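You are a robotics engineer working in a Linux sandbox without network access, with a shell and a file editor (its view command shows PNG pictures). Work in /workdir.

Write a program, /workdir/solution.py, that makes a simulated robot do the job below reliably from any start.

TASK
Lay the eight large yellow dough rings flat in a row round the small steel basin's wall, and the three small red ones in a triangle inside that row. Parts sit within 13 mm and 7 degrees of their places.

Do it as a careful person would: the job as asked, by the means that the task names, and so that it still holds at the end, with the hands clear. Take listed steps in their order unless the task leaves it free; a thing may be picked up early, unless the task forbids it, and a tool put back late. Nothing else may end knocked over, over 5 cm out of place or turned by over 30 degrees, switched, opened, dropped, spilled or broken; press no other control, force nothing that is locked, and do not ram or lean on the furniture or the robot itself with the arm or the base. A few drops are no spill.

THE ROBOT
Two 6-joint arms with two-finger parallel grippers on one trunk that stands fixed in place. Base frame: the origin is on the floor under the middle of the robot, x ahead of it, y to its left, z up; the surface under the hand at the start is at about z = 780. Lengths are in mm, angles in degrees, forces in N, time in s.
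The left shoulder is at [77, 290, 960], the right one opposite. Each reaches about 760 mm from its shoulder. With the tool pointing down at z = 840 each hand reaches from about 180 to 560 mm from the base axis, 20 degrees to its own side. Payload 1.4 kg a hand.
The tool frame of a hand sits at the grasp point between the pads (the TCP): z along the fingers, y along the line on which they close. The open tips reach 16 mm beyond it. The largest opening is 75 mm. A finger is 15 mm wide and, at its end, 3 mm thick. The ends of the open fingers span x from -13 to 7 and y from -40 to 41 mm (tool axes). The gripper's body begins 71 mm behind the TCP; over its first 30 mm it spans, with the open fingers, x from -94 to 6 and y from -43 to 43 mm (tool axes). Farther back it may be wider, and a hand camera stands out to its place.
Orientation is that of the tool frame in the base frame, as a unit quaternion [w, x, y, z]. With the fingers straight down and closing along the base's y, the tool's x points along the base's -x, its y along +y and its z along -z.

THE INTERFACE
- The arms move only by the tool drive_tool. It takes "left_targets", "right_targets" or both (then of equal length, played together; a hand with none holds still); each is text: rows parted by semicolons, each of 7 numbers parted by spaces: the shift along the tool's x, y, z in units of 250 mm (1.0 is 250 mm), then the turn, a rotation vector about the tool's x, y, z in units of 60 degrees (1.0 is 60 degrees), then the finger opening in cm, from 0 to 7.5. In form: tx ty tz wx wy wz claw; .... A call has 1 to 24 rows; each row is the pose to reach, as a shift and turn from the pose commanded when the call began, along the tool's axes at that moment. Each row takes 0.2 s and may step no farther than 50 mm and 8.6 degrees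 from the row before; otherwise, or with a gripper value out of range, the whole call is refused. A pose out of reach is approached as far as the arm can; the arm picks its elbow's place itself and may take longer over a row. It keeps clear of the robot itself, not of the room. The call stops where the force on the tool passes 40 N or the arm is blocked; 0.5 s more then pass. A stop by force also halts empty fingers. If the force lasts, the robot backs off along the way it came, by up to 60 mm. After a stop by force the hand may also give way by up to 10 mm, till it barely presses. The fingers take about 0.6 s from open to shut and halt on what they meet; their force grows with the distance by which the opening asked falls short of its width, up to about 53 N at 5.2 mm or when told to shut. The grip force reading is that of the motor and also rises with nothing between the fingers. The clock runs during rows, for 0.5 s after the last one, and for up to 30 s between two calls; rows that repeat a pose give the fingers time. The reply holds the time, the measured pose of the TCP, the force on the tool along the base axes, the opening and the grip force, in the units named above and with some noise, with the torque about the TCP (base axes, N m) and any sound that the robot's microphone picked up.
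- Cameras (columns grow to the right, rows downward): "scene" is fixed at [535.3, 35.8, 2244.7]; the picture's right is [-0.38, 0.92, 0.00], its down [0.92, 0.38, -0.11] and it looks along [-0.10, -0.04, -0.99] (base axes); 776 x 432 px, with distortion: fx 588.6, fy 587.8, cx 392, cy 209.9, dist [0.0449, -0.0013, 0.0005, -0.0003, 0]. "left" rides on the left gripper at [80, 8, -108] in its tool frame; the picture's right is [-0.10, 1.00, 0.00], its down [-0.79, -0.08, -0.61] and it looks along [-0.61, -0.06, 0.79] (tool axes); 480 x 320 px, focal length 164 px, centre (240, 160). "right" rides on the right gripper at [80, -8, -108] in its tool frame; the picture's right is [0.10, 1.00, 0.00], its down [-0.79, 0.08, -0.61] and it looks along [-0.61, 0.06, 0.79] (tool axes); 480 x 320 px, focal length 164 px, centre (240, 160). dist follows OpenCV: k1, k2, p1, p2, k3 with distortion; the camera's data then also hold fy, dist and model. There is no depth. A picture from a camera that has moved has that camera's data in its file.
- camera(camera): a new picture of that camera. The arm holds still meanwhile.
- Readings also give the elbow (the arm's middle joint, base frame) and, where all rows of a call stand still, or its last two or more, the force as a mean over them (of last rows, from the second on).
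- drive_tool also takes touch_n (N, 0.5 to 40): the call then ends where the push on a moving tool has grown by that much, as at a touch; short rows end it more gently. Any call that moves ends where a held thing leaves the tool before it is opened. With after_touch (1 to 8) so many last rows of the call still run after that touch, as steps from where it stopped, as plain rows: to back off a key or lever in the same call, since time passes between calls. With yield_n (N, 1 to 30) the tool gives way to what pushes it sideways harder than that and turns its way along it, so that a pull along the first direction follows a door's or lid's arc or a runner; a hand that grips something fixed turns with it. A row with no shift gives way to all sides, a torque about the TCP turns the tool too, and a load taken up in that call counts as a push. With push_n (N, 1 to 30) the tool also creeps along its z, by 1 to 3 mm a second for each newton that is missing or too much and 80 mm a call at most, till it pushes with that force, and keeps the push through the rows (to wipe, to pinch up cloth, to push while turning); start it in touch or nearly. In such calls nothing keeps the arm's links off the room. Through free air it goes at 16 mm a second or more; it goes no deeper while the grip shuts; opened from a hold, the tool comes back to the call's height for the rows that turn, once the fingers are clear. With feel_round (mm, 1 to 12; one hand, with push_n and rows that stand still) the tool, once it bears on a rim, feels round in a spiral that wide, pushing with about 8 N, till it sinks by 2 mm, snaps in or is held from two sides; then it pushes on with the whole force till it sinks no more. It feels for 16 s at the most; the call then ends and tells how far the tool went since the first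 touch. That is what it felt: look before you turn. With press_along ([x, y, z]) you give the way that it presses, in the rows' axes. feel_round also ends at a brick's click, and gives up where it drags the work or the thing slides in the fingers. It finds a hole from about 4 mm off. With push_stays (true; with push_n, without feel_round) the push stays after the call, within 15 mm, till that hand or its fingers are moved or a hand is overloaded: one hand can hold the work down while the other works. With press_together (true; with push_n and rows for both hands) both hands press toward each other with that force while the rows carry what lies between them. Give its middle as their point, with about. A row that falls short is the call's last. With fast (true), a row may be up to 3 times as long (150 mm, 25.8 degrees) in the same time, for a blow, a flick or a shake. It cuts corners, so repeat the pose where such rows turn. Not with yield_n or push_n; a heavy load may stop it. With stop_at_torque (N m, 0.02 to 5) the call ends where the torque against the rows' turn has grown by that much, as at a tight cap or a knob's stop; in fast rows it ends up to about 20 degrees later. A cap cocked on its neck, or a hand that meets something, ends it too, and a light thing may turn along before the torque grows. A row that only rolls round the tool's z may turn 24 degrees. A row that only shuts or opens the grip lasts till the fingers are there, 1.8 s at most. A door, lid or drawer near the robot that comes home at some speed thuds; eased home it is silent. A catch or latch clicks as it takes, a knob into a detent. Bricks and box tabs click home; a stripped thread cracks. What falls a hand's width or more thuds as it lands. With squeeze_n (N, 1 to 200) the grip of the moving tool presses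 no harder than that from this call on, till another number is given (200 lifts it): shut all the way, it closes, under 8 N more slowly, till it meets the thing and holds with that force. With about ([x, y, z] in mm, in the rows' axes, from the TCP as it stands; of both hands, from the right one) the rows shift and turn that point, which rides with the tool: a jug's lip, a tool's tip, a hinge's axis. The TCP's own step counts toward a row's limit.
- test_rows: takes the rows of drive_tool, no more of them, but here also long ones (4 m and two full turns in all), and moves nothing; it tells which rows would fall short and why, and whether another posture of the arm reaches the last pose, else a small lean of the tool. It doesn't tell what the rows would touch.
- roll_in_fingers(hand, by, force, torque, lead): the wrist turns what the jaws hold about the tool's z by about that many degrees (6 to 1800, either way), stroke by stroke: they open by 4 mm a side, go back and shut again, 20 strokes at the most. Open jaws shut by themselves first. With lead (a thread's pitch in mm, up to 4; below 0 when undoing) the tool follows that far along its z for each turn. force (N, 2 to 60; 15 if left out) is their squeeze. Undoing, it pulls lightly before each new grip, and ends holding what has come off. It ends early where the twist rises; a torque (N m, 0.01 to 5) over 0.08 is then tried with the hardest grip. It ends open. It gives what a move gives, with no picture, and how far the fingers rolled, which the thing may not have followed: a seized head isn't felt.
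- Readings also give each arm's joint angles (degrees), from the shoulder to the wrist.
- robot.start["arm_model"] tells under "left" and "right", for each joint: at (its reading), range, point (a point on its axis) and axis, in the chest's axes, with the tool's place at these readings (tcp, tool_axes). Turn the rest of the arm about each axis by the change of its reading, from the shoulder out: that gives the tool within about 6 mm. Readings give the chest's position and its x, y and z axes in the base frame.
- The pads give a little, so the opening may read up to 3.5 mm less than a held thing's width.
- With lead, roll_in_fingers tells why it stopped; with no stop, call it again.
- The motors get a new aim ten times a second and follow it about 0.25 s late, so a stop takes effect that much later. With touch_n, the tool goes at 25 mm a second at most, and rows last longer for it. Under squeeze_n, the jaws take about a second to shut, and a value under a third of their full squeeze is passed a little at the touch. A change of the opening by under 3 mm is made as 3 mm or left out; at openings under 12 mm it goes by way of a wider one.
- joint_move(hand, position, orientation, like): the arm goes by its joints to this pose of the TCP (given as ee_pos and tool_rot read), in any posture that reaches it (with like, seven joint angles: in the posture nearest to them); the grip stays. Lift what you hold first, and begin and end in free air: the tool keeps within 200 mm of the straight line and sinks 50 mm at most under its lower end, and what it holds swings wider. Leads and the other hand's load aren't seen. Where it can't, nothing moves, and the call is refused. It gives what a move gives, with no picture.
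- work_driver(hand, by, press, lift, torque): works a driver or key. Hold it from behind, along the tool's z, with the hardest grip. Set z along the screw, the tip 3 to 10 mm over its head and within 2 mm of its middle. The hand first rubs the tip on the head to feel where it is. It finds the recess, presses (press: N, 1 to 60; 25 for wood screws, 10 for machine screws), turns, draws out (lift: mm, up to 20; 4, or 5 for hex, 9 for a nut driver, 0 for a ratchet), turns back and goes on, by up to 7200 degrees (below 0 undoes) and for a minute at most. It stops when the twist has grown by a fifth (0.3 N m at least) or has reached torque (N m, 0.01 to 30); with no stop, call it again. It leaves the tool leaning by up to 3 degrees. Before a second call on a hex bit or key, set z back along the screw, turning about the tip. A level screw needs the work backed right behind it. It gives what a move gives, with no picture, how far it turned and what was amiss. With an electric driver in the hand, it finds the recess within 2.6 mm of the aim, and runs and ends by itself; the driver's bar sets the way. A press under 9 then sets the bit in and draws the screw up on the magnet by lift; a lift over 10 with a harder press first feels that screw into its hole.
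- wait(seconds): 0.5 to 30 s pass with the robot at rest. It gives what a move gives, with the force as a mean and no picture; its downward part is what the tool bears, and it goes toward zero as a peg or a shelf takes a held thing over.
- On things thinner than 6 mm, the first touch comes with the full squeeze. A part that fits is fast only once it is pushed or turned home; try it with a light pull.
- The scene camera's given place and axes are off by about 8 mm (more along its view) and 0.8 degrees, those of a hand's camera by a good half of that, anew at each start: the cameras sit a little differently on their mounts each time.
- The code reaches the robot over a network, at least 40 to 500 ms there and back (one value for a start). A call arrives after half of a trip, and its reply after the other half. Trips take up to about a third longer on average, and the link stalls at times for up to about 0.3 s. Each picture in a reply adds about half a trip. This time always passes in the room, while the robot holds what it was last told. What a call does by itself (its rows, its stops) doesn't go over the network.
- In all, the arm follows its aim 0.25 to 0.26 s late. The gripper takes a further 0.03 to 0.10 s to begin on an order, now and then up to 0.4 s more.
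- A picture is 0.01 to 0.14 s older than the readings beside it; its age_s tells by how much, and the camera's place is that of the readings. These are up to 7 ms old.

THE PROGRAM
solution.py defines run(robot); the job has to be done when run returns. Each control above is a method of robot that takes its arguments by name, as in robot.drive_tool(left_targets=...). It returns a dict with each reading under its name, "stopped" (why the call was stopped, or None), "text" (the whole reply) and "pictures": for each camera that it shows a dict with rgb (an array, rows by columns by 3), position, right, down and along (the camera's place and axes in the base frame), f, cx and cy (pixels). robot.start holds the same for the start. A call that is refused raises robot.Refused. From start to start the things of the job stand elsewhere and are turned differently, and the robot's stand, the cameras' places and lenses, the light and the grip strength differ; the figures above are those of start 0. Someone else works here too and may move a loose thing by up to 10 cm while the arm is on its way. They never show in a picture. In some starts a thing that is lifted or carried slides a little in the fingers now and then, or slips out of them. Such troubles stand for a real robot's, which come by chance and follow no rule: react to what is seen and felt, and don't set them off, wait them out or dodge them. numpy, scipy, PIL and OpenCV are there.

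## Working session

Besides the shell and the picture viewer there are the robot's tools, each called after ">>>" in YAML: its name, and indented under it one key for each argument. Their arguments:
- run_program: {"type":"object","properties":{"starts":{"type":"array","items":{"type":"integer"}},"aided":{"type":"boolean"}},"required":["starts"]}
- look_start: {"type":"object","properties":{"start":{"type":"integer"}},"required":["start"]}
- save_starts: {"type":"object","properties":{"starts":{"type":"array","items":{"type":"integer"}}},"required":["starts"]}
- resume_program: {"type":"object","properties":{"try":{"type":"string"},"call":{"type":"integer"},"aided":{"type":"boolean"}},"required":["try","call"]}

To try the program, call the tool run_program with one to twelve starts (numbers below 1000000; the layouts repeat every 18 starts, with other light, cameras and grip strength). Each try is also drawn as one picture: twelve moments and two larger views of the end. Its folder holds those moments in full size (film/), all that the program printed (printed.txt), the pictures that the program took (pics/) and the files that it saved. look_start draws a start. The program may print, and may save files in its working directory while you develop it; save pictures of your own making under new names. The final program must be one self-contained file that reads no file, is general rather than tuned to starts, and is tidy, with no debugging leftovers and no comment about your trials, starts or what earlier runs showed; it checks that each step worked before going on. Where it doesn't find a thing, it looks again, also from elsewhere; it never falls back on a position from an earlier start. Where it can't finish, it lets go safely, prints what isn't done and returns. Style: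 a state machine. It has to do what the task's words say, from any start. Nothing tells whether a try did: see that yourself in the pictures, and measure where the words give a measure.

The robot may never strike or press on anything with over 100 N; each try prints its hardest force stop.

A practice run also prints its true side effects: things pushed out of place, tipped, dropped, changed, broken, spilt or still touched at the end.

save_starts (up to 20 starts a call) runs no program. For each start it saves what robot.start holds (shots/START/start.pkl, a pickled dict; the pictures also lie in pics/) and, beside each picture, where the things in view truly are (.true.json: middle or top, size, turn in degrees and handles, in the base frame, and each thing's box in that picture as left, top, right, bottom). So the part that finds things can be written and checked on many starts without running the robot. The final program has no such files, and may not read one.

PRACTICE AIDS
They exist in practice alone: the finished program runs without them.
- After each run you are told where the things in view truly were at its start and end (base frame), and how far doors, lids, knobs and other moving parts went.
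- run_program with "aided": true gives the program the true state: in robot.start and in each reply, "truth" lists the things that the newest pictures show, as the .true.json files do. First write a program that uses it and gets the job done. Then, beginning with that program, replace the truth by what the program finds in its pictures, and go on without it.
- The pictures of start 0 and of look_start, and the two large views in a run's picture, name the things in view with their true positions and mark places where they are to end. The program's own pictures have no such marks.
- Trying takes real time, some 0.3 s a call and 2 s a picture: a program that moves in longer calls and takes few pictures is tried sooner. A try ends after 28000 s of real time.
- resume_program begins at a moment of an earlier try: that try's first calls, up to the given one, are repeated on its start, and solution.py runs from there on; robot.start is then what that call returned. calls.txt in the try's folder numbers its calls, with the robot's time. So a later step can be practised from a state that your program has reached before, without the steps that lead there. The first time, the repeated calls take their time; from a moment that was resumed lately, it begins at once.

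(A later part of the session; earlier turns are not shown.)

```bash
cd /workdir/dev; cat p3_plan.py; cat /workdir/solution.py
```

```text
# ---------------------------------------------------------------------------- the table

def opened(mask, size):
    """A mask without its parts that are narrower than so many cells."""
    return ndimage.binary_opening(mask, np.ones((size, size)))


def cells_of(mask):
    return np.argwhere(mask)[:, ::-1].astype(np.int32)


class Table:
    """What a scene picture shows: the basin, the boards, the rings and any other things."""

    def __init__(self, view, basin):
        self.basin = basin                    # the middle of its rim
        self.phase = dict.fromkeys(COUNT, 0.0)            # how the row and the triangle are turned
        grid = self.grid = Grid(*WORKSPACE)
        yellowness, redness, light = (np.nan_to_num(grid.resample(view, image, BOARD_Z))
                                      for image in (view.yellowness, view.redness, view.rgb[..., 1]))
        cloth = (yellowness > view.cloth - 0.13) & (abs(redness) < 0.1)
        redness -= np.median(redness[cloth])
        cloth &= (redness > -0.03) | (light > 0.8 * np.median(light[cloth]))
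        top = np.zeros(cloth.shape, np.uint8)
        cv2.fillConvexPoly(top, cv2.convexHull(cells_of(opened(cloth, 7))), 1)
        covered = (top == 1) & ~cloth & (apart(grid.xy, basin[:2]) > RIM_RADIUS + 10) & (redness < 0.3)

        wood = opened(covered & (redness > 0.04) & (yellowness < view.cloth - 0.1), 4)
        grain = ndimage.gaussian_gradient_magnitude(light, 1) / (light + 1)
        labels, count = ndimage.label(wood)
        boards = np.zeros(wood.shape, np.uint8)
        for label in range(1, count + 1):
            part = labels == label
            box = cv2.minAreaRect(cells_of(part))
            plain = np.median(grain[part]) < 0.032
            if plain and min(box[1]) * grid.CELL > 60 and part.sum() > 0.45 * np.prod(box[1]):
                cv2.fillConvexPoly(boards, np.int32(np.round(16 * cv2.boxPoints(box))), 1, shift=4)
        outside, inside = (ndimage.distance_transform_edt(boards == value) for value in (0, 1))
        self.off_board = ndimage.gaussian_filter((outside - inside) * grid.CELL, 1.5)
        others = opened(covered & (self.off_board > 8), 15) | (light == 0)      # or what is out of sight
        self.others = ndimage.binary_dilation(others, iterations=12)

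        self.rings = []
        for ring in find_rings(view, grid, self.resting, (30, 30, 1.5), 6.0):
            if self.lacks(ring.kind):
                self.rings.append(self.resting(ring.kind, ring.centre))

    def inherit(self, earlier):
        """Take over what was known of the rings that have not moved, or that this picture misses."""
        for old in earlier.rings:
            ring = self.ring_at(old.kind, old.centre)
            if ring:
                ring.faulty, ring.tries = old.faulty, old.tries
                if old.examined:
                    ring.centre[2], ring.normal, ring.examined = old.centre[2], old.normal, True
            elif self.lacks(old.kind):
                self.rings.append(old)
        for kind, phase in earlier.phase.items():
            centres = [ring.centre for ring in self.rings if ring.kind == kind and self.holds(ring.centre)]
            self.phase[kind] = max([phase] + [bearing(centre - self.basin) for centre in centres], key=lambda turned:
                                   sum(apart(self.places(kind, turned), c).min() < TOLERANCE for c in centres))

    def take_in(self, seen):
        """Bring the rings up to date with those that a hand camera has seen."""
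        for ring in seen:
            known = self.ring_at(ring.kind, ring.centre)
            if known:
                known.centre = at_height(ring.centre, known.centre[2])
            else:
                self.rings.append(self.resting(ring.kind, ring.centre))

    def ring_at(self, kind, point):
        return next((ring for ring in self.rings if ring.kind == kind and apart(ring.centre, point) < 8), None)

    def lacks(self, kind):
        return sum(ring.kind == kind for ring in self.rings) < COUNT[kind]

    def holds(self, point):
        """Whether a point lies over the basin."""
        return apart(point, self.basin) < RIM_RADIUS

    def resting(self, kind, point):
        """A ring as it would lie at a point: flat, or leaning on a board's edge."""
        point = at_height(point, TABLE_Z + TUBE)
        beyond = self.grid.look_up(self.off_board, point)
        if self.holds(point):
            return Ring(kind, at_height(point, FLOOR_Z + TUBE))
        if beyond < 0:
            return Ring(kind, at_height(point, BOARD_Z + TUBE))
        if beyond > RADIUS[kind] + 2:
            return Ring(kind, point)
        around = spokes(UP, 12)
        away = unit(self.grid.look_up(self.off_board, point + 8 * around) @ around)
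        lean = np.arctan2(BOARD_Z - TABLE_Z, RADIUS[kind] + beyond)
        return Ring(kind, point + UP * RADIUS[kind] * np.sin(lean), UP * np.cos(lean) + away * np.sin(lean))

    def seat(self, ring, normal):
        """Set how a ring leans, and with that how high its middle lies."""
        if angle_between(normal, UP) < 10:
            ring.normal, base = UP, self.height(ring.centre + 8 * spokes(UP, 4)).max()
        else:
            ring.normal, base = normal, self.height(ring.centre + ring.radius * unit(at_height(normal, 0)))
        ring.centre = at_height(ring.centre, base + TUBE + ring.radius * norm(ring.normal[:2]))
        ring.examined = True

    def height(self, points):
        """Of the floor, board or cloth under points."""
        outside = np.where(self.grid.look_up(self.off_board, points) < 3, BOARD_Z, TABLE_Z)
        return np.where(self.holds(points), FLOOR_Z, outside)

    def wall_distance(self, points):
        """From points to the basin's wall, taken in a section through its middle."""
        foot, top = np.array([FLOOR_RADIUS + RIM_TUBE, FLOOR_Z]), np.array([RIM_RADIUS, RIM_Z])
        offset = np.stack([apart(points, self.basin), points[..., 2]], -1) - foot
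        part = np.clip(offset @ (top - foot) / np.sum((top - foot) ** 2), 0, 1)
        return norm(offset - part[..., None] * (top - foot)) - RIM_TUBE

    def places(self, kind, phase=None):
        """Where the rings of a kind belong."""
        angles = (self.phase[kind] if phase is None else phase) + 360 * np.arange(COUNT[kind]) / COUNT[kind]
        return at_height(self.basin, FLOOR_Z + TUBE) + PATTERN[kind] * heading(angles)

    def is_placed(self, ring):
        return not ring.faulty and apart(self.places(ring.kind), ring.centre).min() < TOLERANCE

    def free_places(self, kind):
        """The places that still want a ring, the farthest from the robot first."""
        placed = [ring for ring in self.rings if ring.kind == kind and self.is_placed(ring)]
        free = [place for place in self.places(kind) if all(apart(place, ring.centre) > TOLERANCE for ring in placed)]
        return sorted(free, key=lambda place: -norm(place[:2]))

    def gaps(self, kind, points, but=None):
        """For a ring at each point: its gap to the basin's wall (first) and to each other ring."""
        outer = RADIUS[kind] + TUBE
        wall = np.where(self.holds(points), FLOOR_RADIUS - outer - apart(points, self.basin), 50.0)
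        return np.array([wall] + [apart(points, ring.centre) - outer - ring.radius - TUBE
                                  for ring in self.rings if ring is not but])

    def roomiest(self, kind, place, but=None):
        """The point near a place that leaves a ring room all round, and its least gap."""
        steps = np.arange(-6, 6.1, 0.5)
        shifts = corners((steps, steps, [0]))
        shifts = shifts[norm(shifts) <= 6]
        gaps = self.gaps(kind, place + shifts, but)
        best = np.argmin(excess(1 - gaps[0], 1) + excess(3 - gaps[1:], 1).sum(0) + excess(norm(shifts), 2))
        return place + shifts[best], gaps[:, best].min()

    def spare_spots(self, kind, but=None):
        """Points on the bare boards and in the basin where a ring can be laid aside."""
        cells = self.grid.xy[::12, ::12][self.off_board[::12, ::12] < -RADIUS[kind] - 8]
        spots = [at_height(cell, BOARD_Z + TUBE) for cell in cells]
        spots += [at_height(self.basin, FLOOR_Z + TUBE) + shift
                  for shift in np.vstack([np.zeros(3), 30 * spokes(UP, 6), 60 * spokes(UP, 12)])]
        return [spot for spot in spots if self.gaps(kind, spot, but).min() > 8]


# ---------------------------------------------------------------------------- planning

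APPROACH_OPENING, RELEASE_OPENING = 24.0, 17.5
DETOUR_COST = 6.0                             # of laying a ring down on the way
WRIST_ANGLES = corners((np.arange(-42, 19, 6), np.arange(-30, 31, 10), np.arange(-110, 111, 10)))
SIDES = np.repeat([-1, 1], len(WRIST_ANGLES))
POSTURES = np.tile(posture(0.0, *WRIST_ANGLES.T), (2, 1, 1))


@dataclass
class Grips:
    """Ways for a hand to pinch a ring's wall; each field has one entry for each way."""
    rotation: np.ndarray
    position: np.ndarray
    side: np.ndarray                          # -1 or 1: the finger that is outside the ring
    normal: np.ndarray                        # the ring's normal in the tool frame
    cost: np.ndarray

    def __getitem__(self, index):
        return Grips(*(values[index] for values in vars(self).values()))

    def best(self, count):
        order = np.argsort(self.cost)[:count]
        return self[order[np.isfinite(self.cost[order])]]


def find_grips(arm, table, ring, picking, but):
    """The ways to take a ring where it lies, or to lay one there; but is the ring that moves."""
    rotation = about(2, bearing(ring.centre - arm.kinematics.base)) @ POSTURES
    closing, normal = rotation[:, :, 1], ring.normal @ rotation
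    outward = SIDES[:, None] * unit(closing - np.outer(normal[:, 1], ring.normal))
    pinch = ring.centre + ring.radius * outward

    # The fingers go as far past the middle of the strand as the surface under it lets them.
    opening = APPROACH_OPENING if picking else RELEASE_OPENING
    ends = np.vstack([finger(opening, side)[0] for side in (-1, 1)]) - (PINCH_X, 0, FINGER[0, 0])
    ends = ends @ rotation.swapaxes(1, 2)
    surface = np.maximum(*(table.height(pinch[:, None] + spread * ends) for spread in (0.7, 1.2)))
    if ring.tilt < 10:
        surface = np.maximum(surface - 12 * (ring.centre[2] > BOARD_Z), ring.centre[2] - TUBE)
    room = ((pinch[:, None] + ends)[..., 2] - surface).min(1) / -rotation[:, 2, 2]
    depth = np.minimum(room, 5.0)
    position = pinch - np.einsum("nij,nj->ni", rotation, np.outer(FINGER[0, 0] - depth, UP) + (PINCH_X, 0, 0))

    slant = abs(np.degrees(np.arcsin(np.clip(normal[:, :2], -1, 1))))
    cost = excess(angle_between(-rotation[:, :, 2], UP), 30)
    if picking:
        to_camera = unit(arm.mount - FINGERTIP)
        cost += excess(slant[:, 0], 30) + excess(slant[:, 1], 20) + excess(4 - depth, 1.5)
        cost += excess(angle_between(normal, to_camera) - 45, 12)
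        cost[(depth < 1.8) | (slant.max(1) > 36)] = np.inf
    else:
        cost += excess(-depth, 3)
    above = position + (TRAVEL_Z + 5 - pinch[:, 2:]) * UP
    cost += np.maximum(arm.strain(position, rotation), arm.strain(above, rotation))
    grips = Grips(rotation, position, SIDES, normal, cost).best(1600)

    hand = np.vstack([np.stack([finger(opening, -1), finger(opening, 1)], 1).reshape(-1, 3),
                      corners(BODY), corners(CAMERA), corners(WRIST)])
    points = grips.position[:, None] + hand @ grips.rotation.swapaxes(1, 2)
    tips, upper = points[:, hand[:, 2] > -12], points[:, hand[:, 2] < -12]
    clear = (upper[..., 2] - table.height(upper)).min(1) - 10
    if apart(ring.centre, table.basin) < RIM_RADIUS + 150:
        clear = np.minimum(clear, table.wall_distance(points).min(1))
    for other in table.rings:
        if other is not but and apart(other.centre, ring.centre) < 90:
            clear = np.minimum(clear, other.distance(tips).min(1))
    over_others = table.grid.look_up(table.others, points).sum(1)
    grips.cost += np.where(clear > 0.5, excess(8 - clear, 3), np.inf) + np.sqrt(4 * over_others)
    return grips.best(400)


def pair_up(picks, drops):
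    """The cheapest pick for any of the drops, and that cost; a ring keeps its slant in the fingers."""
    if not len(picks.cost) or not len(drops.cost):
        return None, np.inf
    slant = np.degrees(np.arccos(np.clip(picks.normal @ drops.normal.T, -1, 1)))
    cost = picks.cost[:, None] + drops.cost + excess(slant, 10)
    cost[(picks.side[:, None] != drops.side) | (slant > 40)] = np.inf
    best = np.argmin(cost.min(1))
    return picks[best], cost[best].min()


@dataclass
class Transfer:
    """A ring's way to a place."""
    arm: Arm
    ring: Ring
    place: np.ndarray
    grip: Grips
    cost: float


def cheapest(transfers):
    best = min(transfers, key=lambda transfer: transfer.cost, default=None)
    return best if best and np.isfinite(best.cost) else None


def plan_transfer(arms, table, rings, place):
    """The best transfer of one of these rings to a place, or to a spot on the way there; or None.

    With place None, the ring is only to be laid aside.
    """
    kind, moved = rings[0].kind, rings[0] if len(rings) == 1 else None
    picks = {(arm, ring): find_grips(arm, table, ring, True, ring) for arm in arms for ring in rings}

    def grips_at(point, picking):
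        return {arm: find_grips(arm, table, Ring(kind, point), picking, moved) for arm in arms}

    def transfers_to(point, drops, extra):
        for (arm, ring), ways in picks.items():
            grip, cost = pair_up(ways, drops[arm])
            yield Transfer(arm, ring, point, grip, cost + extra + 2 * ring.tries * (moved is None))

    options = []
    if place is not None:
        drops = grips_at(place, False)
        options = list(transfers_to(place, drops, 0.0))
        if cheapest(options) and cheapest(options).cost < DETOUR_COST + 1:
            return cheapest(options)
    spots = [spot for spot in table.spare_spots(kind, moved) if all(apart(spot, r.centre) > 20 for r in rings)]
    spots = [spot for spot in spots if place is not None or not table.holds(spot)]
    shared = sorted(spots, key=lambda spot: max(apart(spot, arm.kinematics.base) for arm in arms))[:6]
    for spot in shared + sorted(spots, key=lambda spot: apart(spot, rings[0].centre))[:3]:
        onward = 0.0
        if place is not None:
            onward = min(pair_up(ways, drops[arm])[1] for arm, ways in grips_at(spot, True).items())
        options += transfers_to(spot, grips_at(spot, False), onward + DETOUR_COST)
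    return cheapest(options)


def plan_drop(arm, table, side, place):
    """The tool's axes for laying the held ring flat at a place, or None."""
    drops = find_grips(arm, table, Ring(arm.held.kind, place), False, None)
    slant = angle_between(drops.normal, arm.held.normal)
    drops.cost += np.where((drops.side == side) & (slant < 45), excess(slant, 10), np.inf)
    return next(iter(drops.best(1).rotation), None)


def viewpoint(arm, table, point, roll):
    """A pose from which the hand camera sees a point just beyond the fingers, or None."""
    pitch, yaw, turned = corners((np.arange(-40, 11, 5), [-15, 0, 15], roll + np.arange(-60, 61, 20))).T
    rotation = posture(bearing(point - arm.kinematics.base), pitch, yaw, turned)
    sight = arm.mount + 270 * arm.mount_axes @ unit(np.array([0, -0.27, 1]))
    position = point - rotation @ sight
    slant = angle_between(rotation @ (arm.mount - sight), UP)
    cost = arm.strain(position, rotation) + excess(slant, 25) + excess(abs(turned - roll), 25) + excess(abs(yaw), 15)
    cost[(position[:, 2] < TRAVEL_Z + 25) | (apart(position, arm.kinematics.base) < 200)] = np.inf
    if table:
        hand = position[:, None] + np.vstack([corners(BODY), corners(CAMERA)]) @ rotation.swapaxes(1, 2)
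        cost += table.grid.look_up(table.others, hand).sum(1)
    best = np.argmin(cost)
    return (position[best], rotation[best]) if np.isfinite(cost[best]) else None
import numpy as np
def run(robot):
    last = [robot.start["clock"]]
    def op(*rows):
        t = "; ".join("0 0 %.5f 0 0 0 %.4f" % (z / 250, x / 10) for z, x in rows)
        r = robot.drive_tool(left_targets=t)
        dt, last[0] = r["clock"] - last[0], r["clock"]
        return "%.1f:%.1f/%.1f(%.1f)%s" % (rows[-1][1], r["left_gripper_width"], r["left_gripper_force"], dt, "!" * bool(r["stopped"]))
    out = []
    for x in (11.6, 12.4, 12.0, 11.8, 11.6, 11.5, 11.4, 11.3, 11.2, 11.1, 11.0, 10.9, 10.8, 10.7, 10.6, 10.5, 10.4, 10.3, 10.2, 10.1, 10.0, 9.8, 9.6, 9.4, 9.2, 9.0):
        out.append(op((-2.0, x + 7.5), (0.0, x)))
    print(*out)
```

```bash
cd /workdir/runs; ls; for d in 006* 007* 008* 009* 010* 012* 013* 014*; do echo "=== $d"; head -c 3500 $d/printed.txt; echo; done
```

```text
002_start1
003_start0
004_start5
004_start9
005_start12
006_start5
007_start5
008_start13
008_start5
009_start5
009_start8
010_start5
010_start8
011_start5
011_start7
012_start5
013_start5
014_start5
=== 006_start5
ik fail [526.3 147.  879.2] 38.43009705431504
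ik fail [403.9 -97.  865.5] 22.364737278425284
ik fail [ 390.8 -170.   874.5] 69.42285588388856
ik fail [ 377.8 -243.   875.5] 132.4002414050052
ik fail [ 377.8 -243.   870.5] 124.95664395635806
ik fail [ 573.1 -175.8  875.8] 26.46637332038425
ik fail [ 573.1 -175.8  870.8] 25.62333735857304
ik fail [ 521.7 -124.7  936.3] 54.48157026412586

=== 007_start5

=== 008_start13
drive_tool stopped in row 1 (left hand): the held thing left the tool; the commanded pose is now the measured one
drive_tool stopped in row 3 (left hand): the force on the tool passed its limit at 40 N (the readings are from after the stop); the commanded pose is now the measured one
drive_tool stopped in row 1 (left hand): the held thing left the tool; the commanded pose is now the measured one
drive_tool stopped in row 4 (left hand): the held thing left the tool; the commanded pose is now the measured one
drive_tool stopped in row 7 (left hand): the held thing left the tool; the commanded pose is now the measured one
drive_tool stopped in row 4 (right hand): the held thing left the tool; the commanded pose is now the measured one

=== 008_start5
drive_tool stopped in row 4 (left hand): the held thing left the tool; the commanded pose is now the measured one
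drive_tool stopped in row 5 (left hand): the held thing left the tool; the commanded pose is now the measured one
drive_tool stopped in row 2 (left hand): the held thing left the tool; the commanded pose is now the measured one
drive_tool stopped in row 4 (left hand): the force on the tool passed its limit at 40 N (the readings are from after the stop); the commanded pose is now the measured one
drive_tool stopped in row 3 (left hand): the held thing left the tool; the commanded pose is now the measured one
drive_tool stopped in row 3 (left hand): the held thing left the tool; the commanded pose is now the measured one
drive_tool stopped in row 4 (right hand): the held thing left the tool; the commanded pose is now the measured one
drive_tool stopped in row 4 (right hand): the held thing left the tool; the commanded pose is now the measured one

=== 009_start5
lay was cut short: the ring is not in the fingers
grasp was cut short: stopped in row 2 (left hand): the held thing left the tool; the commanded pose is now the measured one
grasp was cut short: the ring is not in the fingers
grasp was cut short: the ring is not in the fingers
grasp was cut short: the ring is not in the fingers
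grasp was cut short: the ring is not in the fingers
grasp was cut short: stopped in row 2 (left hand): the held thing left the tool; the commanded pose is now the measured one
carry was cut short: the ring is not in the fingers
grasp was cut short: stopped in row 2 (left hand): the held thing left the tool; the commanded pose is now the measured one
grasp was cut short: the ring is not in the fingers
grasp was cut short: stopped in row 2 (left hand): the held thing left the tool; the commanded pose is now the measured one
grasp was cut short: the ring is not in the fingers
grasp was cut short: stopped in row 1 (left hand): the held thing left the tool; the commanded pose is now the measured one
carry was cut short: stopped in row 1 (left hand): the held thing left the tool; the commanded pose is now the measured one
grasp was cut short: the ring is not in the fingers
grasp was cut short: the ring is not in the fingers
carry was cut short: the ring is not in the fingers
grasp was cut short: the ring is not in the fingers
grasp was cut short: the ring is not in the fingers
grasp was cut short: the ring is not in the fingers
grasp was cut short: the ring is not in the fingers
Not done: 3 of the 8 yellow rings are not flat in their places.
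Not done: 3 of the 3 red rings are not flat in their places.
clock 1818 calls 796 real 3291

=== 009_start8
grasp was cut short: the ring is not in the fingers
grasp was cut short: the ring is not in the fingers
grasp was cut short: stopped in row 2 (right hand): the held thing left the tool; the commanded pose is now the measured one
grasp was cut short: stopped in row 1 (right hand): the held thing left the tool; the commanded pose is now the measured one
grasp was cut short: stopped in row 2 (right hand): the held thing left the tool; the commanded pose is now the measured one
grasp was cut short: stopped in row 1 (left hand): the held thing left the tool; the commanded pose is now the measured one
grasp was cut short: stopped in row 2 (left hand): the held thing left the tool; the commanded pose is now the measured one
grasp was cut short: the ring is not in the fingers
grasp was cut short: the ring is not in the fingers
grasp was cut short: the ring is not in the fingers
grasp was cut short: stopped in row 1 (left hand): the held thing left the tool; the commanded pose is now the measured one
Not done: 7 of the 8 yellow rings are not flat in their places.
Not done: 3 of the 3 red rings are not flat in their places.
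clock 2682 calls 1170 real 5416

=== 010_start5
direct 12.4:12.5/12.3 12.05:12.5/12.3 11.70:12.5/12.3 11.35:11.2/11.4 11.00:11.2/11.4 10.65:11.2/11.4 dt 1.14 hold 11.2/11.4 rel 17.2/17.4
direct 11.6:11.2/11.4 11.25:11.2/11.4 10.90:11.2/11.4 10.55:11.2/11.4 10.20:10.1/10.1 9.85:10.1/10.1 dt 1.14 hold 10.1/10.1 rel 16.2/16.1
via7 12.4:12.2/12.1 12.05:12.2/12.1 11.70:11.2/12.1 11.35:11.2/11.1 11.00:11.2/11.1 10.65:10.1/11.1 dt 1.60 hold 10.1/11.1 rel 17.2/17.2
via7 11.6:11.2/12.1 11.25:11.3/11.1 10.90:11.3/11.1 10.55:10.3/10.1 10.20:10.3/10.1 9.85:10.3/10.1 dt 1.58 hold 10.3/10.1 rel 16.2/16.1
via9 12.4:12.3/12.1 12.05:12.3/12.1 11.70:11.3/12.1 11.35:11.3/11.1 11.00:11.3/11.1 10.65:10.3/11.1 dt 1.68 hold 10.3/11.1 rel 17.3/17.2
via9 11.6:11.3/12.1 11.25:11.3/11.1 10.90:11.3/11.1 10.55:11.1/10.8 10.20:10.0/9.6 9.85:10.0/9.4 dt 1.64 hold 10.0/9.4 rel 16.0/16.2
first 13.0 13.0/13.3 13.0/13.3 hold 13.0/13.3
first 12.6 13.0/12.3 13.0/12.3 hold 13.0/12.3
first 12.0 12.0/12.3 12.0/12.3 hold 12.0/12.3
first 11.6 12.0/11.3 12.0/11.3 hold 12.0/11.3
first 11.2 11.1/11.3 11.1/11.3 hold 11.1/11.3
first 10.5 10.0/10.3 10.0/10.3 hold 10.0/10.3

=== 010_start8
direct 12.4:12.4/12.2 12.05:12.4/12.2 11.70:12.4/12.2 11.35:11.4/11.2 11.00:11.4/11.2 10.65:11.4/11.2 dt 1.10 hold 11.4/11.2 rel 17.4/17.2
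direct 11.6:11.4/11.2 11.25:11.4/11.2 10.90:11.4/11.2 10.55:11.4/11.2 10.20:10.0/10.2 9.85:10.0/10.2 dt 1.06 hold 10.0/10.2 rel 16.1/16.2
via7 12.4:12.0/12.2 12.05:12.0/12.2 11.70:12.0/12.2 11.35:10.9/11.2 11.00:10.9/11.2 10.65:10.9/10.2 dt 1.56 hold 10.9/10.2 rel 16.9/17.2
via7 11.6:12.0/11.2 11.25:10.9/11.2 10.90:10.9/11.2 10.55:10.9/10.2 10.20:10.0/10.2 9.85:10.0/10.2 dt 1.58 hold 10.0/10.2 rel 16.1/16.2
via9 12.4:12.0/12.2 12.05:12.0/12.2 11.70:12.0/12.2 11.35:10.9/11.2 11.00:10.9/11.2 10.65:10.9/10.2 dt 1.58 hold 10.9/10.2 rel 16.9/17.2
via9 11.6:12.0/11.2 11.25:10.9/11.2 10.90:10.9/11.2 10.55:10.9/10.2 10.20:10.7/9.9 9.85:9.2/9.8 dt 1.58 hold 9.2/9.8 rel 16.2/16.6
first 13.0 13.2/12.8 13.2/12.8 hold 13.2/12.8
first 12.6 12.2/12.8 12.2/12.8 hold 12.2/12.8
first 12.0 12.2/11.7 12.2/11.7 hold 12.2/11.7
first 11.6 11.2/11.7 11.2/11.7 hold 11.2/11.7
first 11.2 11.2/10.7 11.2/10.7 hold 11.2/10.7
first 10.5 10.2/10.7 10.2/10.7 hold 10.2/10.7

=== 012_start5
start 24.1
19.1 | 11.6 10.5/9.3(1.2) 11.3/0.1(2.0) 11.3/0.1(1.2) 11.2/0.0(1.2) 12.1/0.0(1.1)
19.1, 11.6  12.0/0.1(1.6) 11.6/0.0(1.5) 11.4/0.0(1.5) 11.2/0.1(1.7) 12.0/0.0(1.8)
24 | 11.6   11.8/0.0(1.2) 11.8/0.1(1.3) 11.8/0.0(1.2) 11.8/0.2(1.2) 11.8/0.0(1.3)
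24 | move | 11.6 11.7/0.0(1.3) 11.4/0.2(1.2) 11.3/0.0(1.3) 11.2/0.1(1.3) 12.0/0.1(1.2)
24 | move | 13.5 | 19.1, 11.6 11.7/0.0(2.4) 11.4/0.0(2.7) 12.1/0.0(2.4) 12.0/0.2(2.5) 11.6/0.0(2.5)
air
19.1 | 11.6 11.6/0.1(1.2) 11.6/0.1(1.0) 11.6/0.1(1.3)
19.1, 11.6  11.6/0.0(1.7) 12.0/0.1(1.4) 12.0/0.0(1.6)
24 | 11.6   12.0/0.0(1.3) 12.0/0.1(1.3) 12.0/0.1(1.3)
24 | move | 11.6 12.0/0.0(1.3) 12.0/0.0(1.2) 12.0/0.0(1.2)
24 | move | 13.5 | 19.1, 11.6 12.0/0.0(1.7) 12.0/0.0(1.2) 11.6/0.0(1.4)

=== 013_start5
17.0:17.0/0.1(1.3) 15.6:15.9/0.1(1.6) 15.2:15.0/0.1(1.5) 14.8:14.8/0.1(1.6) 14.4:14.6/0.0(1.6) 14.0:14.6/0.1(1.5) 13.6:13.4/0.7(1.5) 13.2:13.4/1.1(1.7) 12.8:13.3/0.6(1.3) 12.4:12.3/1.1(1.6) 12.0:12.3/0.8(1.7) 11.6:10.5/8.7(2.0) 11.2:11.4/2.6(1.7) 10.8:8.1/18.3(2.5)! 10.4:10.9/0.0(1.5) 10.0:10.1/1.1(1.6)

=== 014_start5
11.6:12.0/2.1(1.3) 12.4:12.7/0.6(1.7) 12.0:12.0/1.4(1.8) 11.8:12.1/0.7(1.8) 11.6:10.1/8.0(1.7) 11.5:10.7/12.8(1.3) 11.4:11.8/1.4(1.2) 11.3:14.6/0.8(1.7) 11.2:10.7/13.5(1.3) 11.1:10.9/17.3(1.9) 11.0:11.1/0.1(2.1)! 10.9:11.1/0.0(1.7) 10.8:11.1/0.0(1.8) 10.7:11.1/0.1(1.7) 10.6:10.1/0.0(1.8) 10.5:10.9/0.0(1.7) 10.4:10.9/0.0(1.7) 10.3:9.9/0.7(1.3) 10.2:9.9/0.1(1.7) 10.1:9.9/1.2(1.8) 10.0:9.8/0.7(1.7) 9.8:9.9/0.5(1.3) 9.6:10.1/0.1(1.2) 9.4:9.4/4.8(1.2) 9.2:9.4/1.0(1.8) 9.0:9.2/2.3(1.7)
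```

```bash
cd /workdir/dev; cat p1_vision.py; ls; cat t_plan.py
```

```text
# ---------------------------------------------------------------------------- pictures

class View:
    """A picture with its camera's pose and the colour maps that the fits work on."""

    def __init__(self, picture):
        self.position = np.array(picture["position"], float)
        axes = np.array([picture["right"], picture["down"], picture["along"]], float).T
        self.axes = Rotation.from_matrix(axes).as_matrix()
        self.focal = np.array([picture["f"], picture.get("fy", picture["f"])])
        self.middle = np.array([picture["cx"], picture["cy"]]) - 0.5
        self.lens = np.array(picture.get("dist", np.zeros(5)), float)
        self.rgb = cv2.GaussianBlur(picture["rgb"].astype(np.float32), (0, 0), 0.7)
        r, g, b = self.rgb.transpose(2, 0, 1)
        self.yellowness = (g - b) / (g + 25)
        self.redness = (r - g) / (r + g + 25)
        cloth = (self.yellowness > 0.27) & (abs(self.redness) < 0.09) & (g > 60)
        self.cloth = float(np.median(self.yellowness[cloth])) if cloth.sum() > 2000 else 0.41
        not_red = np.clip((0.26 - self.redness) / 0.08, 0, 1)
        self.maps = {                         # each runs from 0 off the thing to 1 on it
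            "yellow": np.clip((self.yellowness - self.cloth - 0.03) / 0.16, 0, 1) * not_red,
            "red": np.clip((self.redness - 0.26) / 0.2, 0, 1),
            "steel": np.clip((self.cloth - 0.06 - self.yellowness) / (self.cloth - 0.12), 0, 1),
        }

    def project(self, points):
        local = (points - self.position) @ self.axes
        u = local[..., :2] / np.maximum(local[..., 2:], 1.0)
        if self.lens.any():
            k1, k2, p1, p2, k3 = self.lens
            x, y = u[..., 0], u[..., 1]
            r2 = x * x + y * y
            k = 1 + r2 * (k1 + r2 * (k2 + r2 * k3))
            u = np.stack([x * k + 2 * p1 * x * y + p2 * (r2 + 2 * x * x),
                          y * k + 2 * p2 * x * y + p1 * (r2 + 2 * y * y)], -1)
        return u * self.focal + self.middle

    def pixels_per_mm(self, point):
        return self.focal[0] / max((point - self.position) @ self.axes[:, 2], 20.0)

    def sample(self, image, pixels):
        """Values of an image at pixels; NaN outside the picture and where it is hidden."""
        return ndimage.map_coordinates(image, [pixels[..., 1], pixels[..., 0]], order=1, cval=np.nan)

    def hide(self, points, margin=2):
        """Leave the convex hull of these points out of all fits."""
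        mask = np.zeros(self.rgb.shape[:2], np.uint8)
        pixels = np.clip(self.project(points), -5000, 5000)
        cv2.fillConvexPoly(mask, cv2.convexHull(np.int32(np.round(pixels))), 1)
        mask = cv2.dilate(mask, np.ones((2 * margin + 1,) * 2, np.uint8)) > 0
        for image in self.maps.values():
            image[mask] = np.nan


class Grid:
    """A level grid of cells on which pictures are seen from straight above."""
    CELL = 2.0

    def __init__(self, low, high):
        self.low = np.array(low[:2], float)
        x, y = (np.arange(a, b, self.CELL) for a, b in zip(low[:2], high[:2]))
        self.xy = np.stack(np.meshgrid(x, y, indexing="ij"), -1)

    def resample(self, view, image, z):
        points = np.dstack([self.xy, np.full(self.xy.shape[:2], z)])
        return view.sample(image, view.project(points))

    def band_mean(self, values, inner, outer):
        """Round each cell: the mean of the seen values in an annulus, and the share seen."""
        n = int(outer / self.CELL) + 1
        r = self.CELL * np.hypot(*np.mgrid[-n:n + 1, -n:n + 1])
        kernel = ((r >= inner) & (r <= outer)).astype(np.float32)
        total, seen = (cv2.filter2D(a.astype(np.float32), -1, kernel / kernel.sum(),
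                                    borderType=cv2.BORDER_CONSTANT)
                       for a in (np.nan_to_num(values), np.isfinite(values)))
        return total / np.maximum(seen, 0.05), seen

    def peaks(self, score, least, spacing):
        """The places of the local maxima, best first."""
        size = 2 * int(spacing / self.CELL) + 1
        top = (score >= ndimage.maximum_filter(score, size)) & (score > least)
        return self.xy[top][np.argsort(-score[top])]

    def look_up(self, values, points):
        cell = np.round((points[..., :2] - self.low) / self.CELL).astype(int)
        cell = np.clip(cell, 0, np.array(values.shape) - 1)
        return values[cell[..., 0], cell[..., 1]]


WORKSPACE = ((140.0, -740.0), (860.0, 760.0))


def outline(eye, centre, normal, radius, tube, count):
    """Points on a torus's outer, then inner outline, with their outward and lengthwise directions."""
    out = spokes(normal, count)
    strand, along = centre + radius * out, np.cross(normal, out)
    side = unit(np.cross(strand - eye, along)) * np.sign((eye - centre) @ normal)
    return (np.vstack([strand + tube * side, strand - tube * side]),
            np.vstack([side, -side]), np.vstack([along, along]), strand)


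def trace_edges(view, kind, centre, normal, reach):
    """Search up to reach pixels across a modelled outline for the edge in the picture.

    Returns the outline's points, the edge's offsets from them (pixels, outward), how a
    shift of each point changes its offset, which edges were found and which were in view.
    """
    shape = (RIM_RADIUS, RIM_TUBE, 120) if kind == "steel" else (RADIUS[kind], TUBE, 40)
    points, outward, along, strand = outline(view.position, centre, normal, *shape)
    rays = unit(points - view.position)
    if kind == "steel":
        visible = np.arange(len(points)) < len(strand)
    else:
        visible = norm(np.cross(rays[:, None], strand - view.position)).min(1) > TUBE - 0.4
    visible &= (points - view.position) @ view.axes[:, 2] > 25
    pixels = view.project(points)
    slopes = np.stack([(view.project(points + 0.1 * e) - pixels) / 0.1 for e in np.eye(3)], -1)
    tangent = unit(np.einsum("nij,nj->ni", slopes, along))
    across = np.column_stack([tangent[:, 1], -tangent[:, 0]])
    across *= np.sign(np.einsum("ni,nij,nj->n", across, slopes, outward))[:, None]

    steps = np.arange(-reach - 1.5, reach + 1.6, 0.5)
    profile = view.sample(view.maps[kind], pixels[:, None] + steps[:, None] * across[:, None])
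    visible &= np.isfinite(profile[:, abs(steps) < 1.6]).all(1)
    fall = np.nan_to_num(profile[:, :-4] - profile[:, 4:])
    steps = steps[2:-2]
    best = np.argmax((fall * (1 - 0.3 * (steps / reach) ** 2))[:, 1:-1], 1) + 1
    a, b, c = (fall[np.arange(len(fall)), best + i] for i in (-1, 0, 1))
    found = visible & (b > 0.25)
    offsets = steps[best] + np.clip(0.25 * (a - c) / np.minimum(a - 2 * b + c, -1e-3), -0.75, 0.75)
    return points, offsets, np.einsum("ni,nij->nj", across, slopes), found, visible


def fit_outline(kind, sightings, normal, spread, tilt_spread, capture=4.0):
    """Fit one normal, and a centre for each (view, centre) sighting, to the edges seen.

    spread (mm; along x, y, z) and tilt_spread tell how well the guess is known, capture
    how far off its outline may be.  Returns the centres, the normal, and for each
    sighting the share of the visible outline that fits and the share that is visible.
    """
    views = [view for view, _ in sightings]
    guess = np.array([centre for _, centre in sightings], float)
    centres, first_normal, count = guess.copy(), normal, len(views)
    swell = np.zeros(count)                   # blur makes an outline seem wider, in pixels
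    stiffness = np.r_[np.tile(np.r_[1 / np.asarray(spread, float), 2.0], count),
                      np.full(3, 1 / np.radians(tilt_spread))] ** 2
    for part in (1.0, 0.8, 0.6, 0.4, 0.3, 0.3, 0.3):
        error = np.r_[np.column_stack([guess - centres, -swell]).ravel(), np.cross(normal, first_normal)]
        matrix, pull = np.diag(stiffness), stiffness * error
        quality, seen = [], []
        for i, view in enumerate(views):
            scale = view.pixels_per_mm(centres[i])
            reach = max(1.5, np.ceil(2 * part * capture * scale) / 2)
            points, offsets, slopes, found, visible = trace_edges(view, kind, centres[i], normal, reach)
            misfit = offsets - swell[i]
            rows = np.zeros((len(points), len(pull)))
            rows[:, 4 * i:4 * i + 3], rows[:, 4 * i + 3] = slopes, 1.0
            rows[:, -3:] = np.cross(points - centres[i], slopes)
            weights = found / (1 + (misfit / (0.35 * reach)) ** 2)
            matrix += rows.T @ (rows * weights[:, None])
            pull += rows.T @ (misfit * weights)
            fits = found * np.exp(-(misfit / (0.6 + 0.4 * scale)) ** 2)
            quality.append(fits.sum() / max(visible.sum(), 1))
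            seen.append(visible.mean() * (2 if kind == "steel" else 1))
        step = np.linalg.solve(matrix, pull)
        centres += step[:-3].reshape(count, 4)[:, :3]
        swell += step[3:-3:4]
        normal = turn(step[-3:]) @ normal
    return centres, normal, quality, seen


def leanings(normal):
    """A normal and others that lean from it by up to 45 degrees."""
    leant = [np.cos(a) * normal + np.sin(a) * spokes(normal, n)
             for a, n in ((np.radians(15), 6), (np.radians(30), 10), (np.radians(45), 14))]
    return np.vstack([normal, *leant])


def likely_poses(view, kind, centre, normal, search):
    """Coarse search round a guess: the best few (centre, normal) with unlike normals."""
    steps = np.linspace(-search, search, 2 * int(search / 2.5) + 1)
    axes = spokes(normal, 4)[:2]
    shifts = np.stack(np.meshgrid(steps, steps), -1).reshape(-1, 2) @ axes
    moved = (view.project(centre + shifts) - view.project(centre))[:, None]
    poses = []
    for leant in leanings(normal):
        flanks, _, _, strand = outline(view.position, centre, leant, RADIUS[kind], TUBE + 4, 20)
        values = view.sample(view.maps[kind], view.project(np.vstack([strand, flanks])) + moved)
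        on, outside, inside = np.split(values, 3, axis=1)
        contrast = on - 0.4 * outside - 0.6 * inside
        score = np.nansum(contrast, 1) / np.maximum(np.isfinite(contrast).sum(1), 11)
        poses.append((score.max(), centre + shifts[np.argmax(score)], leant))
    poses.sort(key=lambda pose: -pose[0])
    chosen = []
    for score, place, leant in poses:
        if score > max(0.2, 0.7 * poses[0][0]) and all(angle_between(leant, n) > 25 for _, n in chosen):
            chosen.append((place, leant))
    return chosen[:3]


def locate_ring(view, guess, search, spread, tilt_spread=40.0):
    """The ring near a guess, fitted to this view and to the guess's earlier sightings, or None."""
    best, best_score = None, 0.0
    for centre, normal in likely_poses(view, guess.kind, guess.centre, guess.normal, search):
        sightings = [(view, centre)] + guess.sightings
        centres, normal, quality, seen = fit_outline(guess.kind, sightings, normal, spread, tilt_spread)
        score = np.mean(quality) - 0.002 * angle_between(normal, guess.normal)
        if quality[0] > 0.5 and seen[0] > 0.35 and score > best_score:
            fitted = [(v, c) for (v, _), c in zip(sightings, centres)]
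            best, best_score = Ring(guess.kind, centres[0], normal, quality[0], fitted), score
    return best


def find_rings(view, grid, resting, spread, tilt_spread):
    """All rings on a part of the table, the surest first; resting(kind, point) tells how one would lie."""
    rings = []
    for kind, radius in RADIUS.items():
        values = grid.resample(view, view.maps[kind], TABLE_Z + 12)
        on, seen = grid.band_mean(values, radius - 4, radius + 4)
        hole, _ = grid.band_mean(values, 0, radius - 8)
        labels, count = ndimage.label(values > 0.5)
        blobs = [grid.xy[labels == label] for label in range(1, count + 1)]
        blobs = [cells for cells in blobs if 0.3 < len(cells) * grid.CELL ** 2 / (4 * np.pi * radius * TUBE) < 1.8]
        found = []
        for seed in [*grid.peaks((on - hole) * (seen > 0.4), 0.25, 12), *(cells.mean(0) for cells in blobs)]:
            guess = resting(kind, seed)
            if all(apart(guess.centre, ring.centre) > 10 for ring in found):
                found += filter(None, [locate_ring(view, guess, 7.5, spread, tilt_spread)])
        for cells in blobs:                   # from afar, a leaning ring may show no hole
            guess = resting(kind, cells.mean(0))
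            if (view.pixels_per_mm(guess.centre) * (radius - TUBE) < 5
                    and abs(norm(cells - cells.mean(0)).max() - radius - TUBE) < 5):
                found.append(guess)
        for ring in sorted(found, key=lambda ring: -ring.quality):
            if all(other.kind != kind or apart(ring.centre, other.centre) > 10 for other in rings):
                rings.append(ring)
    return rings


def locate_basin(view, guess, capture, spread):
    """The middle of the basin's rim near a guess, or None."""
    centres, _, quality, seen = fit_outline("steel", [(view, guess)], UP, spread, 0.7, capture)
    return centres[0] if quality[0] > 0.45 and quality[0] * seen[0] > 0.1 else None


def find_basin(view, grid, spread):
    values = grid.resample(view, view.maps["steel"], RIM_Z)
    edge = RIM_RADIUS + RIM_TUBE
    wall, seen = grid.band_mean(values, edge - 9, edge - 2)
    around, _ = grid.band_mean(values, edge + 2, edge + 9)
    for seed in grid.peaks((wall - around) * (seen > 0.4), 0.35, 40)[:3]:
        centre = locate_basin(view, at_height(seed, RIM_Z), 8.0, spread)
        if centre is not None:
            return centre
    return None


def find_fingertip(view, bare, point):
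    """The direction to the fingertip near a point, or None; bare shows what is behind it."""
    left, top = np.round(view.project(point)).astype(int) - (20, 16)
    window = np.s_[top:top + 38, left:left + 41]
    front, back = (v.rgb[window][..., :2].mean(-1) for v in (view, bare))
    contrast = back - np.percentile(front[-8:], 15)
    cover = np.clip(((back - front) / np.maximum(contrast, 10) - 0.15) / 0.7, 0, 1)
    labels, _ = ndimage.label(cover > 0.5)
    if not labels[-1].any():
        return None
    cover *= ndimage.binary_dilation(labels == np.bincount(labels[-1])[1:].argmax() + 1, iterations=3)
    width = cover.sum(1)
    row = int(np.argmax(width >= 1.8))        # half the width of the blunt end, whatever the blur
    if not 3 <= row < 30:
        return None
    column = np.average(np.arange(41), weights=cover[row - 1:row + 2].sum(0))
    if contrast[row - 3:row + 5, max(int(column) - 4, 0):int(column) + 6].min() < 25:
        return None
    pixel = (left + column, top + row - (width[row] - 1.8) / (width[row] - width[row - 1]))
    return unit(view.axes @ np.r_[(pixel - view.middle) / view.focal, 1])
a.py
an_model.py
an_pinch.py
an_pnp.py
an_stroke.py
arm0.py
arm1.py
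build.sh
calib0.py
calib1.py
ex_pnp.py
ex_rec.py
exp1.py
exp2.py
exp3.py
exp4.py
exp5.py
kin.py
lagstat.py
mont.py
old
p0_head.py
p1_vision.py
p2_arm.py
p3_plan.py
p4_job.py
p5_dbg.py
replay.py
t_board.py
t_finger.py
t_kin.py
t_plan.py
t_rim.py
t_scene.py
t_table.py
t_tmp.py
v_edge.py
v_hand.py
v_mask.py
v_rim.py
vis0.py
from mont import *
import json,time,types
exec(''.join(open(f).read() for f in ('p0_head.py','p1_vision.py','p2_arm.py','p3_plan.py','p4_job.py')))
np.set_printoptions(precision=0,suppress=True,linewidth=170)
dbg=dbg_transfer=lambda *a:None
for s in map(int,sys.argv[1:]):
    st=pickle.load(open(f'/workdir/shots/{s}/start.pkl','rb'));T=json.load(open(f'/workdir/shots/{s}/pics/000_scene.true.json'))['things']
    st.setdefault('stopped',None)
    job=Job(types.SimpleNamespace(start=st))
    v=View(st['pictures']['scene']);b=find_basin(v,Grid(*WORKSPACE),(30,30,1.5));t=job.table=Table(v,at_height(b,RIM_Z))
    off=at_height(b-[x for x in T if 'basin' in x['name']][0]['centre'],0)
    for a in job.arms: a.shift=off.copy()
    for x in T:
        if 'dough ring' in x['name'] and apart(np.array([r.centre for r in t.rings]),np.array(x['centre'])+off).min()>25:
            t.rings.append(t.resting('red' if 'red' in x['name'] else 'yellow',np.array(x['centre'])+off))
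    out=[];t0=time.time()
    for k in range(30):
        if job.decide() is not State.APPROACH: break
        tr=job.transfer;arm=tr.arm;tr.ring.tries+=1
        arm.held=tr.ring.in_tool(tr.grip.position,tr.grip.rotation);t.rings.remove(tr.ring)
        R=plan_drop(arm,t,tr.grip.side,tr.place)
        sl=arm.held.carried(np.zeros(3),R).tilt if R is not None else -1
        final=apart(t.places(tr.ring.kind),tr.place).min()<1
        out.append('%s%s%.0f%s'%(arm.side[0].upper() if final else arm.side[0],'' if final else ('b' if t.holds(tr.place) else 'w'),tr.cost,'' if sl<12 and sl>=0 else '(s%d)'%sl))
        t.rings.append(Ring(tr.ring.kind,tr.place,tries=tr.ring.tries));arm.held=None
    vp=[viewpoint(a,t,t.basin,0) is not None for a in job.arms]
    print(s,b[:2]-off[:2],'placed',sum(map(t.is_placed,t.rings)),'%.0fs'%(time.time()-t0),vp,' '.join(out),flush=True)
```

```bash
cd /workdir/dev; ls ../runs/006_start5 ../runs/007_start5 ../runs/008_start5; cat an_stroke.py; cat exp5.py | head -80
```

```text
../runs/006_start5:
calls.txt
film
film.png
log.pkl
out.txt
pics
printed.txt
solution.py

../runs/007_start5:
calls.txt
film
film.png
log.pkl
out.txt
pics
printed.txt
solution.py

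../runs/008_start5:
calls.txt
film
film.png
log.pkl
out.txt
pics
printed.txt
solution.py
import pickle,sys,numpy as np
for run in sys.argv[1:]:
    st,log=pickle.load(open(f'/workdir/runs/{run}/log.pkl','rb'))
    print(run)
    for i,(n,k,r) in enumerate(log):
        if n!='drive_tool' or i<56: continue
        sd='left' if 'left_targets' in k else 'right'
        rows=[list(map(float,x.split())) for x in k[sd+'_targets'].split(';')]
        if len(rows)<=2 and rows[-1][6]<1.35 and not np.any(np.array(rows)[:,:6]):
            p=log[i-1][2]
            w,f=r[sd+'_gripper_width'],r[sd+'_gripper_force']
            first=p[sd+'_gripper_width']>18
            print(('\n%4d %s prev %.1f Fz %.1f '%(i,sd[0],p[sd+'_gripper_width'],p[sd+'_wrist_force'][2]) if first else ' | ')+'%.2f:%.1f/%.1f t%.1f dt%.2f%s'%(rows[-1][6]*10,w,f,w-f/10,r['clock']-p['clock'],'!'*bool(r['stopped'])),end='')
    print()
def run(robot):
    np.set_printoptions(precision=1,suppress=True,linewidth=160)
    log=[];L=Arm(robot,'left',log);Rr=Arm(robot,'right',log)
    f=open('out.txt','w')
    def P(*a): print(*a,file=f,flush=True)
    def pic(a,tag):
        r=a.call('camera',tag,camera=a.side);return View(r['pictures'][a.side]),r
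    def near(r,c):
        T=[t for t in r['truth'] if 'dough ring' in t['name']]
        if not T: return None
        t=min(T,key=lambda t:norm(np.array(t['centre'])-c));return t['centre'],t['tilt']
    try:
        for a,sg in ((Rr,-1),(L,1)):
            p=np.array([300,sg*420.,1000]);a.move(p,a.ori(p,0,0))
        r=L.call('camera','scene',camera='scene');T=r['truth']
        Y=[t for t in T if 'yellow dough ring' in t['name']]+[t for t in T if 'red dough ring' in t['name']]
        first=abs(Y[0]['centre'][0]-394)+abs(Y[0]['centre'][1]-383)<4
        modes=[(10.5,200),(10,200),(9.5,200),(9,200),(8.5,200),(8,200),(7.5,200),(7,200),(10.5,200),(10,200),(9,200)] if first else [(10,2),(9.5,2),(9,2),(8.5,2),(8,2),(9,4),(9.5,4),(9,3),(10,2),(9.5,3),(9,2)]
        for t,(g0,sq) in zip(Y,modes):
            kind='yellow' if 'yellow' in t['name'] else 'red';a=L if kind=='yellow' else Rr
            c=np.array(t['centre']);R=a.ori(c,np.clip((apart(c,a.K.pt[0])-400)/5,3,30),0);ring=Ring(kind,c.copy());out=[]
            def tcp(ring,h): return ring.centre+R[:,1]*ring.radius+UP*(h-5)-R@np.array([3,0,16.])
            for h in (60,35,14,0):
                e=a.move(tcp(ring,h),R,grip=25,hold=3,learn=h>0,squeeze_n=200)
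                if h==60: continue
                if h==0:
                    if norm(e)>2.5: e=a.move(tcp(ring,h),R,hold=3,learn=False)
                    continue
                v,r=pic(a,'pick%d'%h);g=locate_ring(v,Ring(kind,ring.centre),20,(10,10,10))
                if g is not None: ring=g
            def st(t0): out.append('%.1fs %.1f/%.1f'%(a.r['clock']-t0,a.width,a.force))
            t0=a.r['clock'];a.send([a.cmd],g0,squeeze_n=sq);st(t0);p0=a.p.copy()
            t0=a.r['clock'];a.move(p0+[0,0,30],R);st(t0)
            t0=a.r['clock'];a.move(p0+[-40,40,40],R@Rz(40));st(t0)
            t0=a.r['clock'];a.move(p0+[0,0,30],R);st(t0)
            v,r=pic(a,'lift %s %s'%(g0,sq));n1=near(r,c+[0,0,30])
            t0=a.r['clock'];a.move(p0+[0,0,2],R,learn=False);st(t0)
            a.send([a.cmd],20);a.move(a.p+[0,0,50],R);v,r=pic(a,'after');P(kind,g0,sq,e,out,n1,near(r,c))
    finally:
        pickle.dump((robot.start,log),open('log.pkl','wb'))
```

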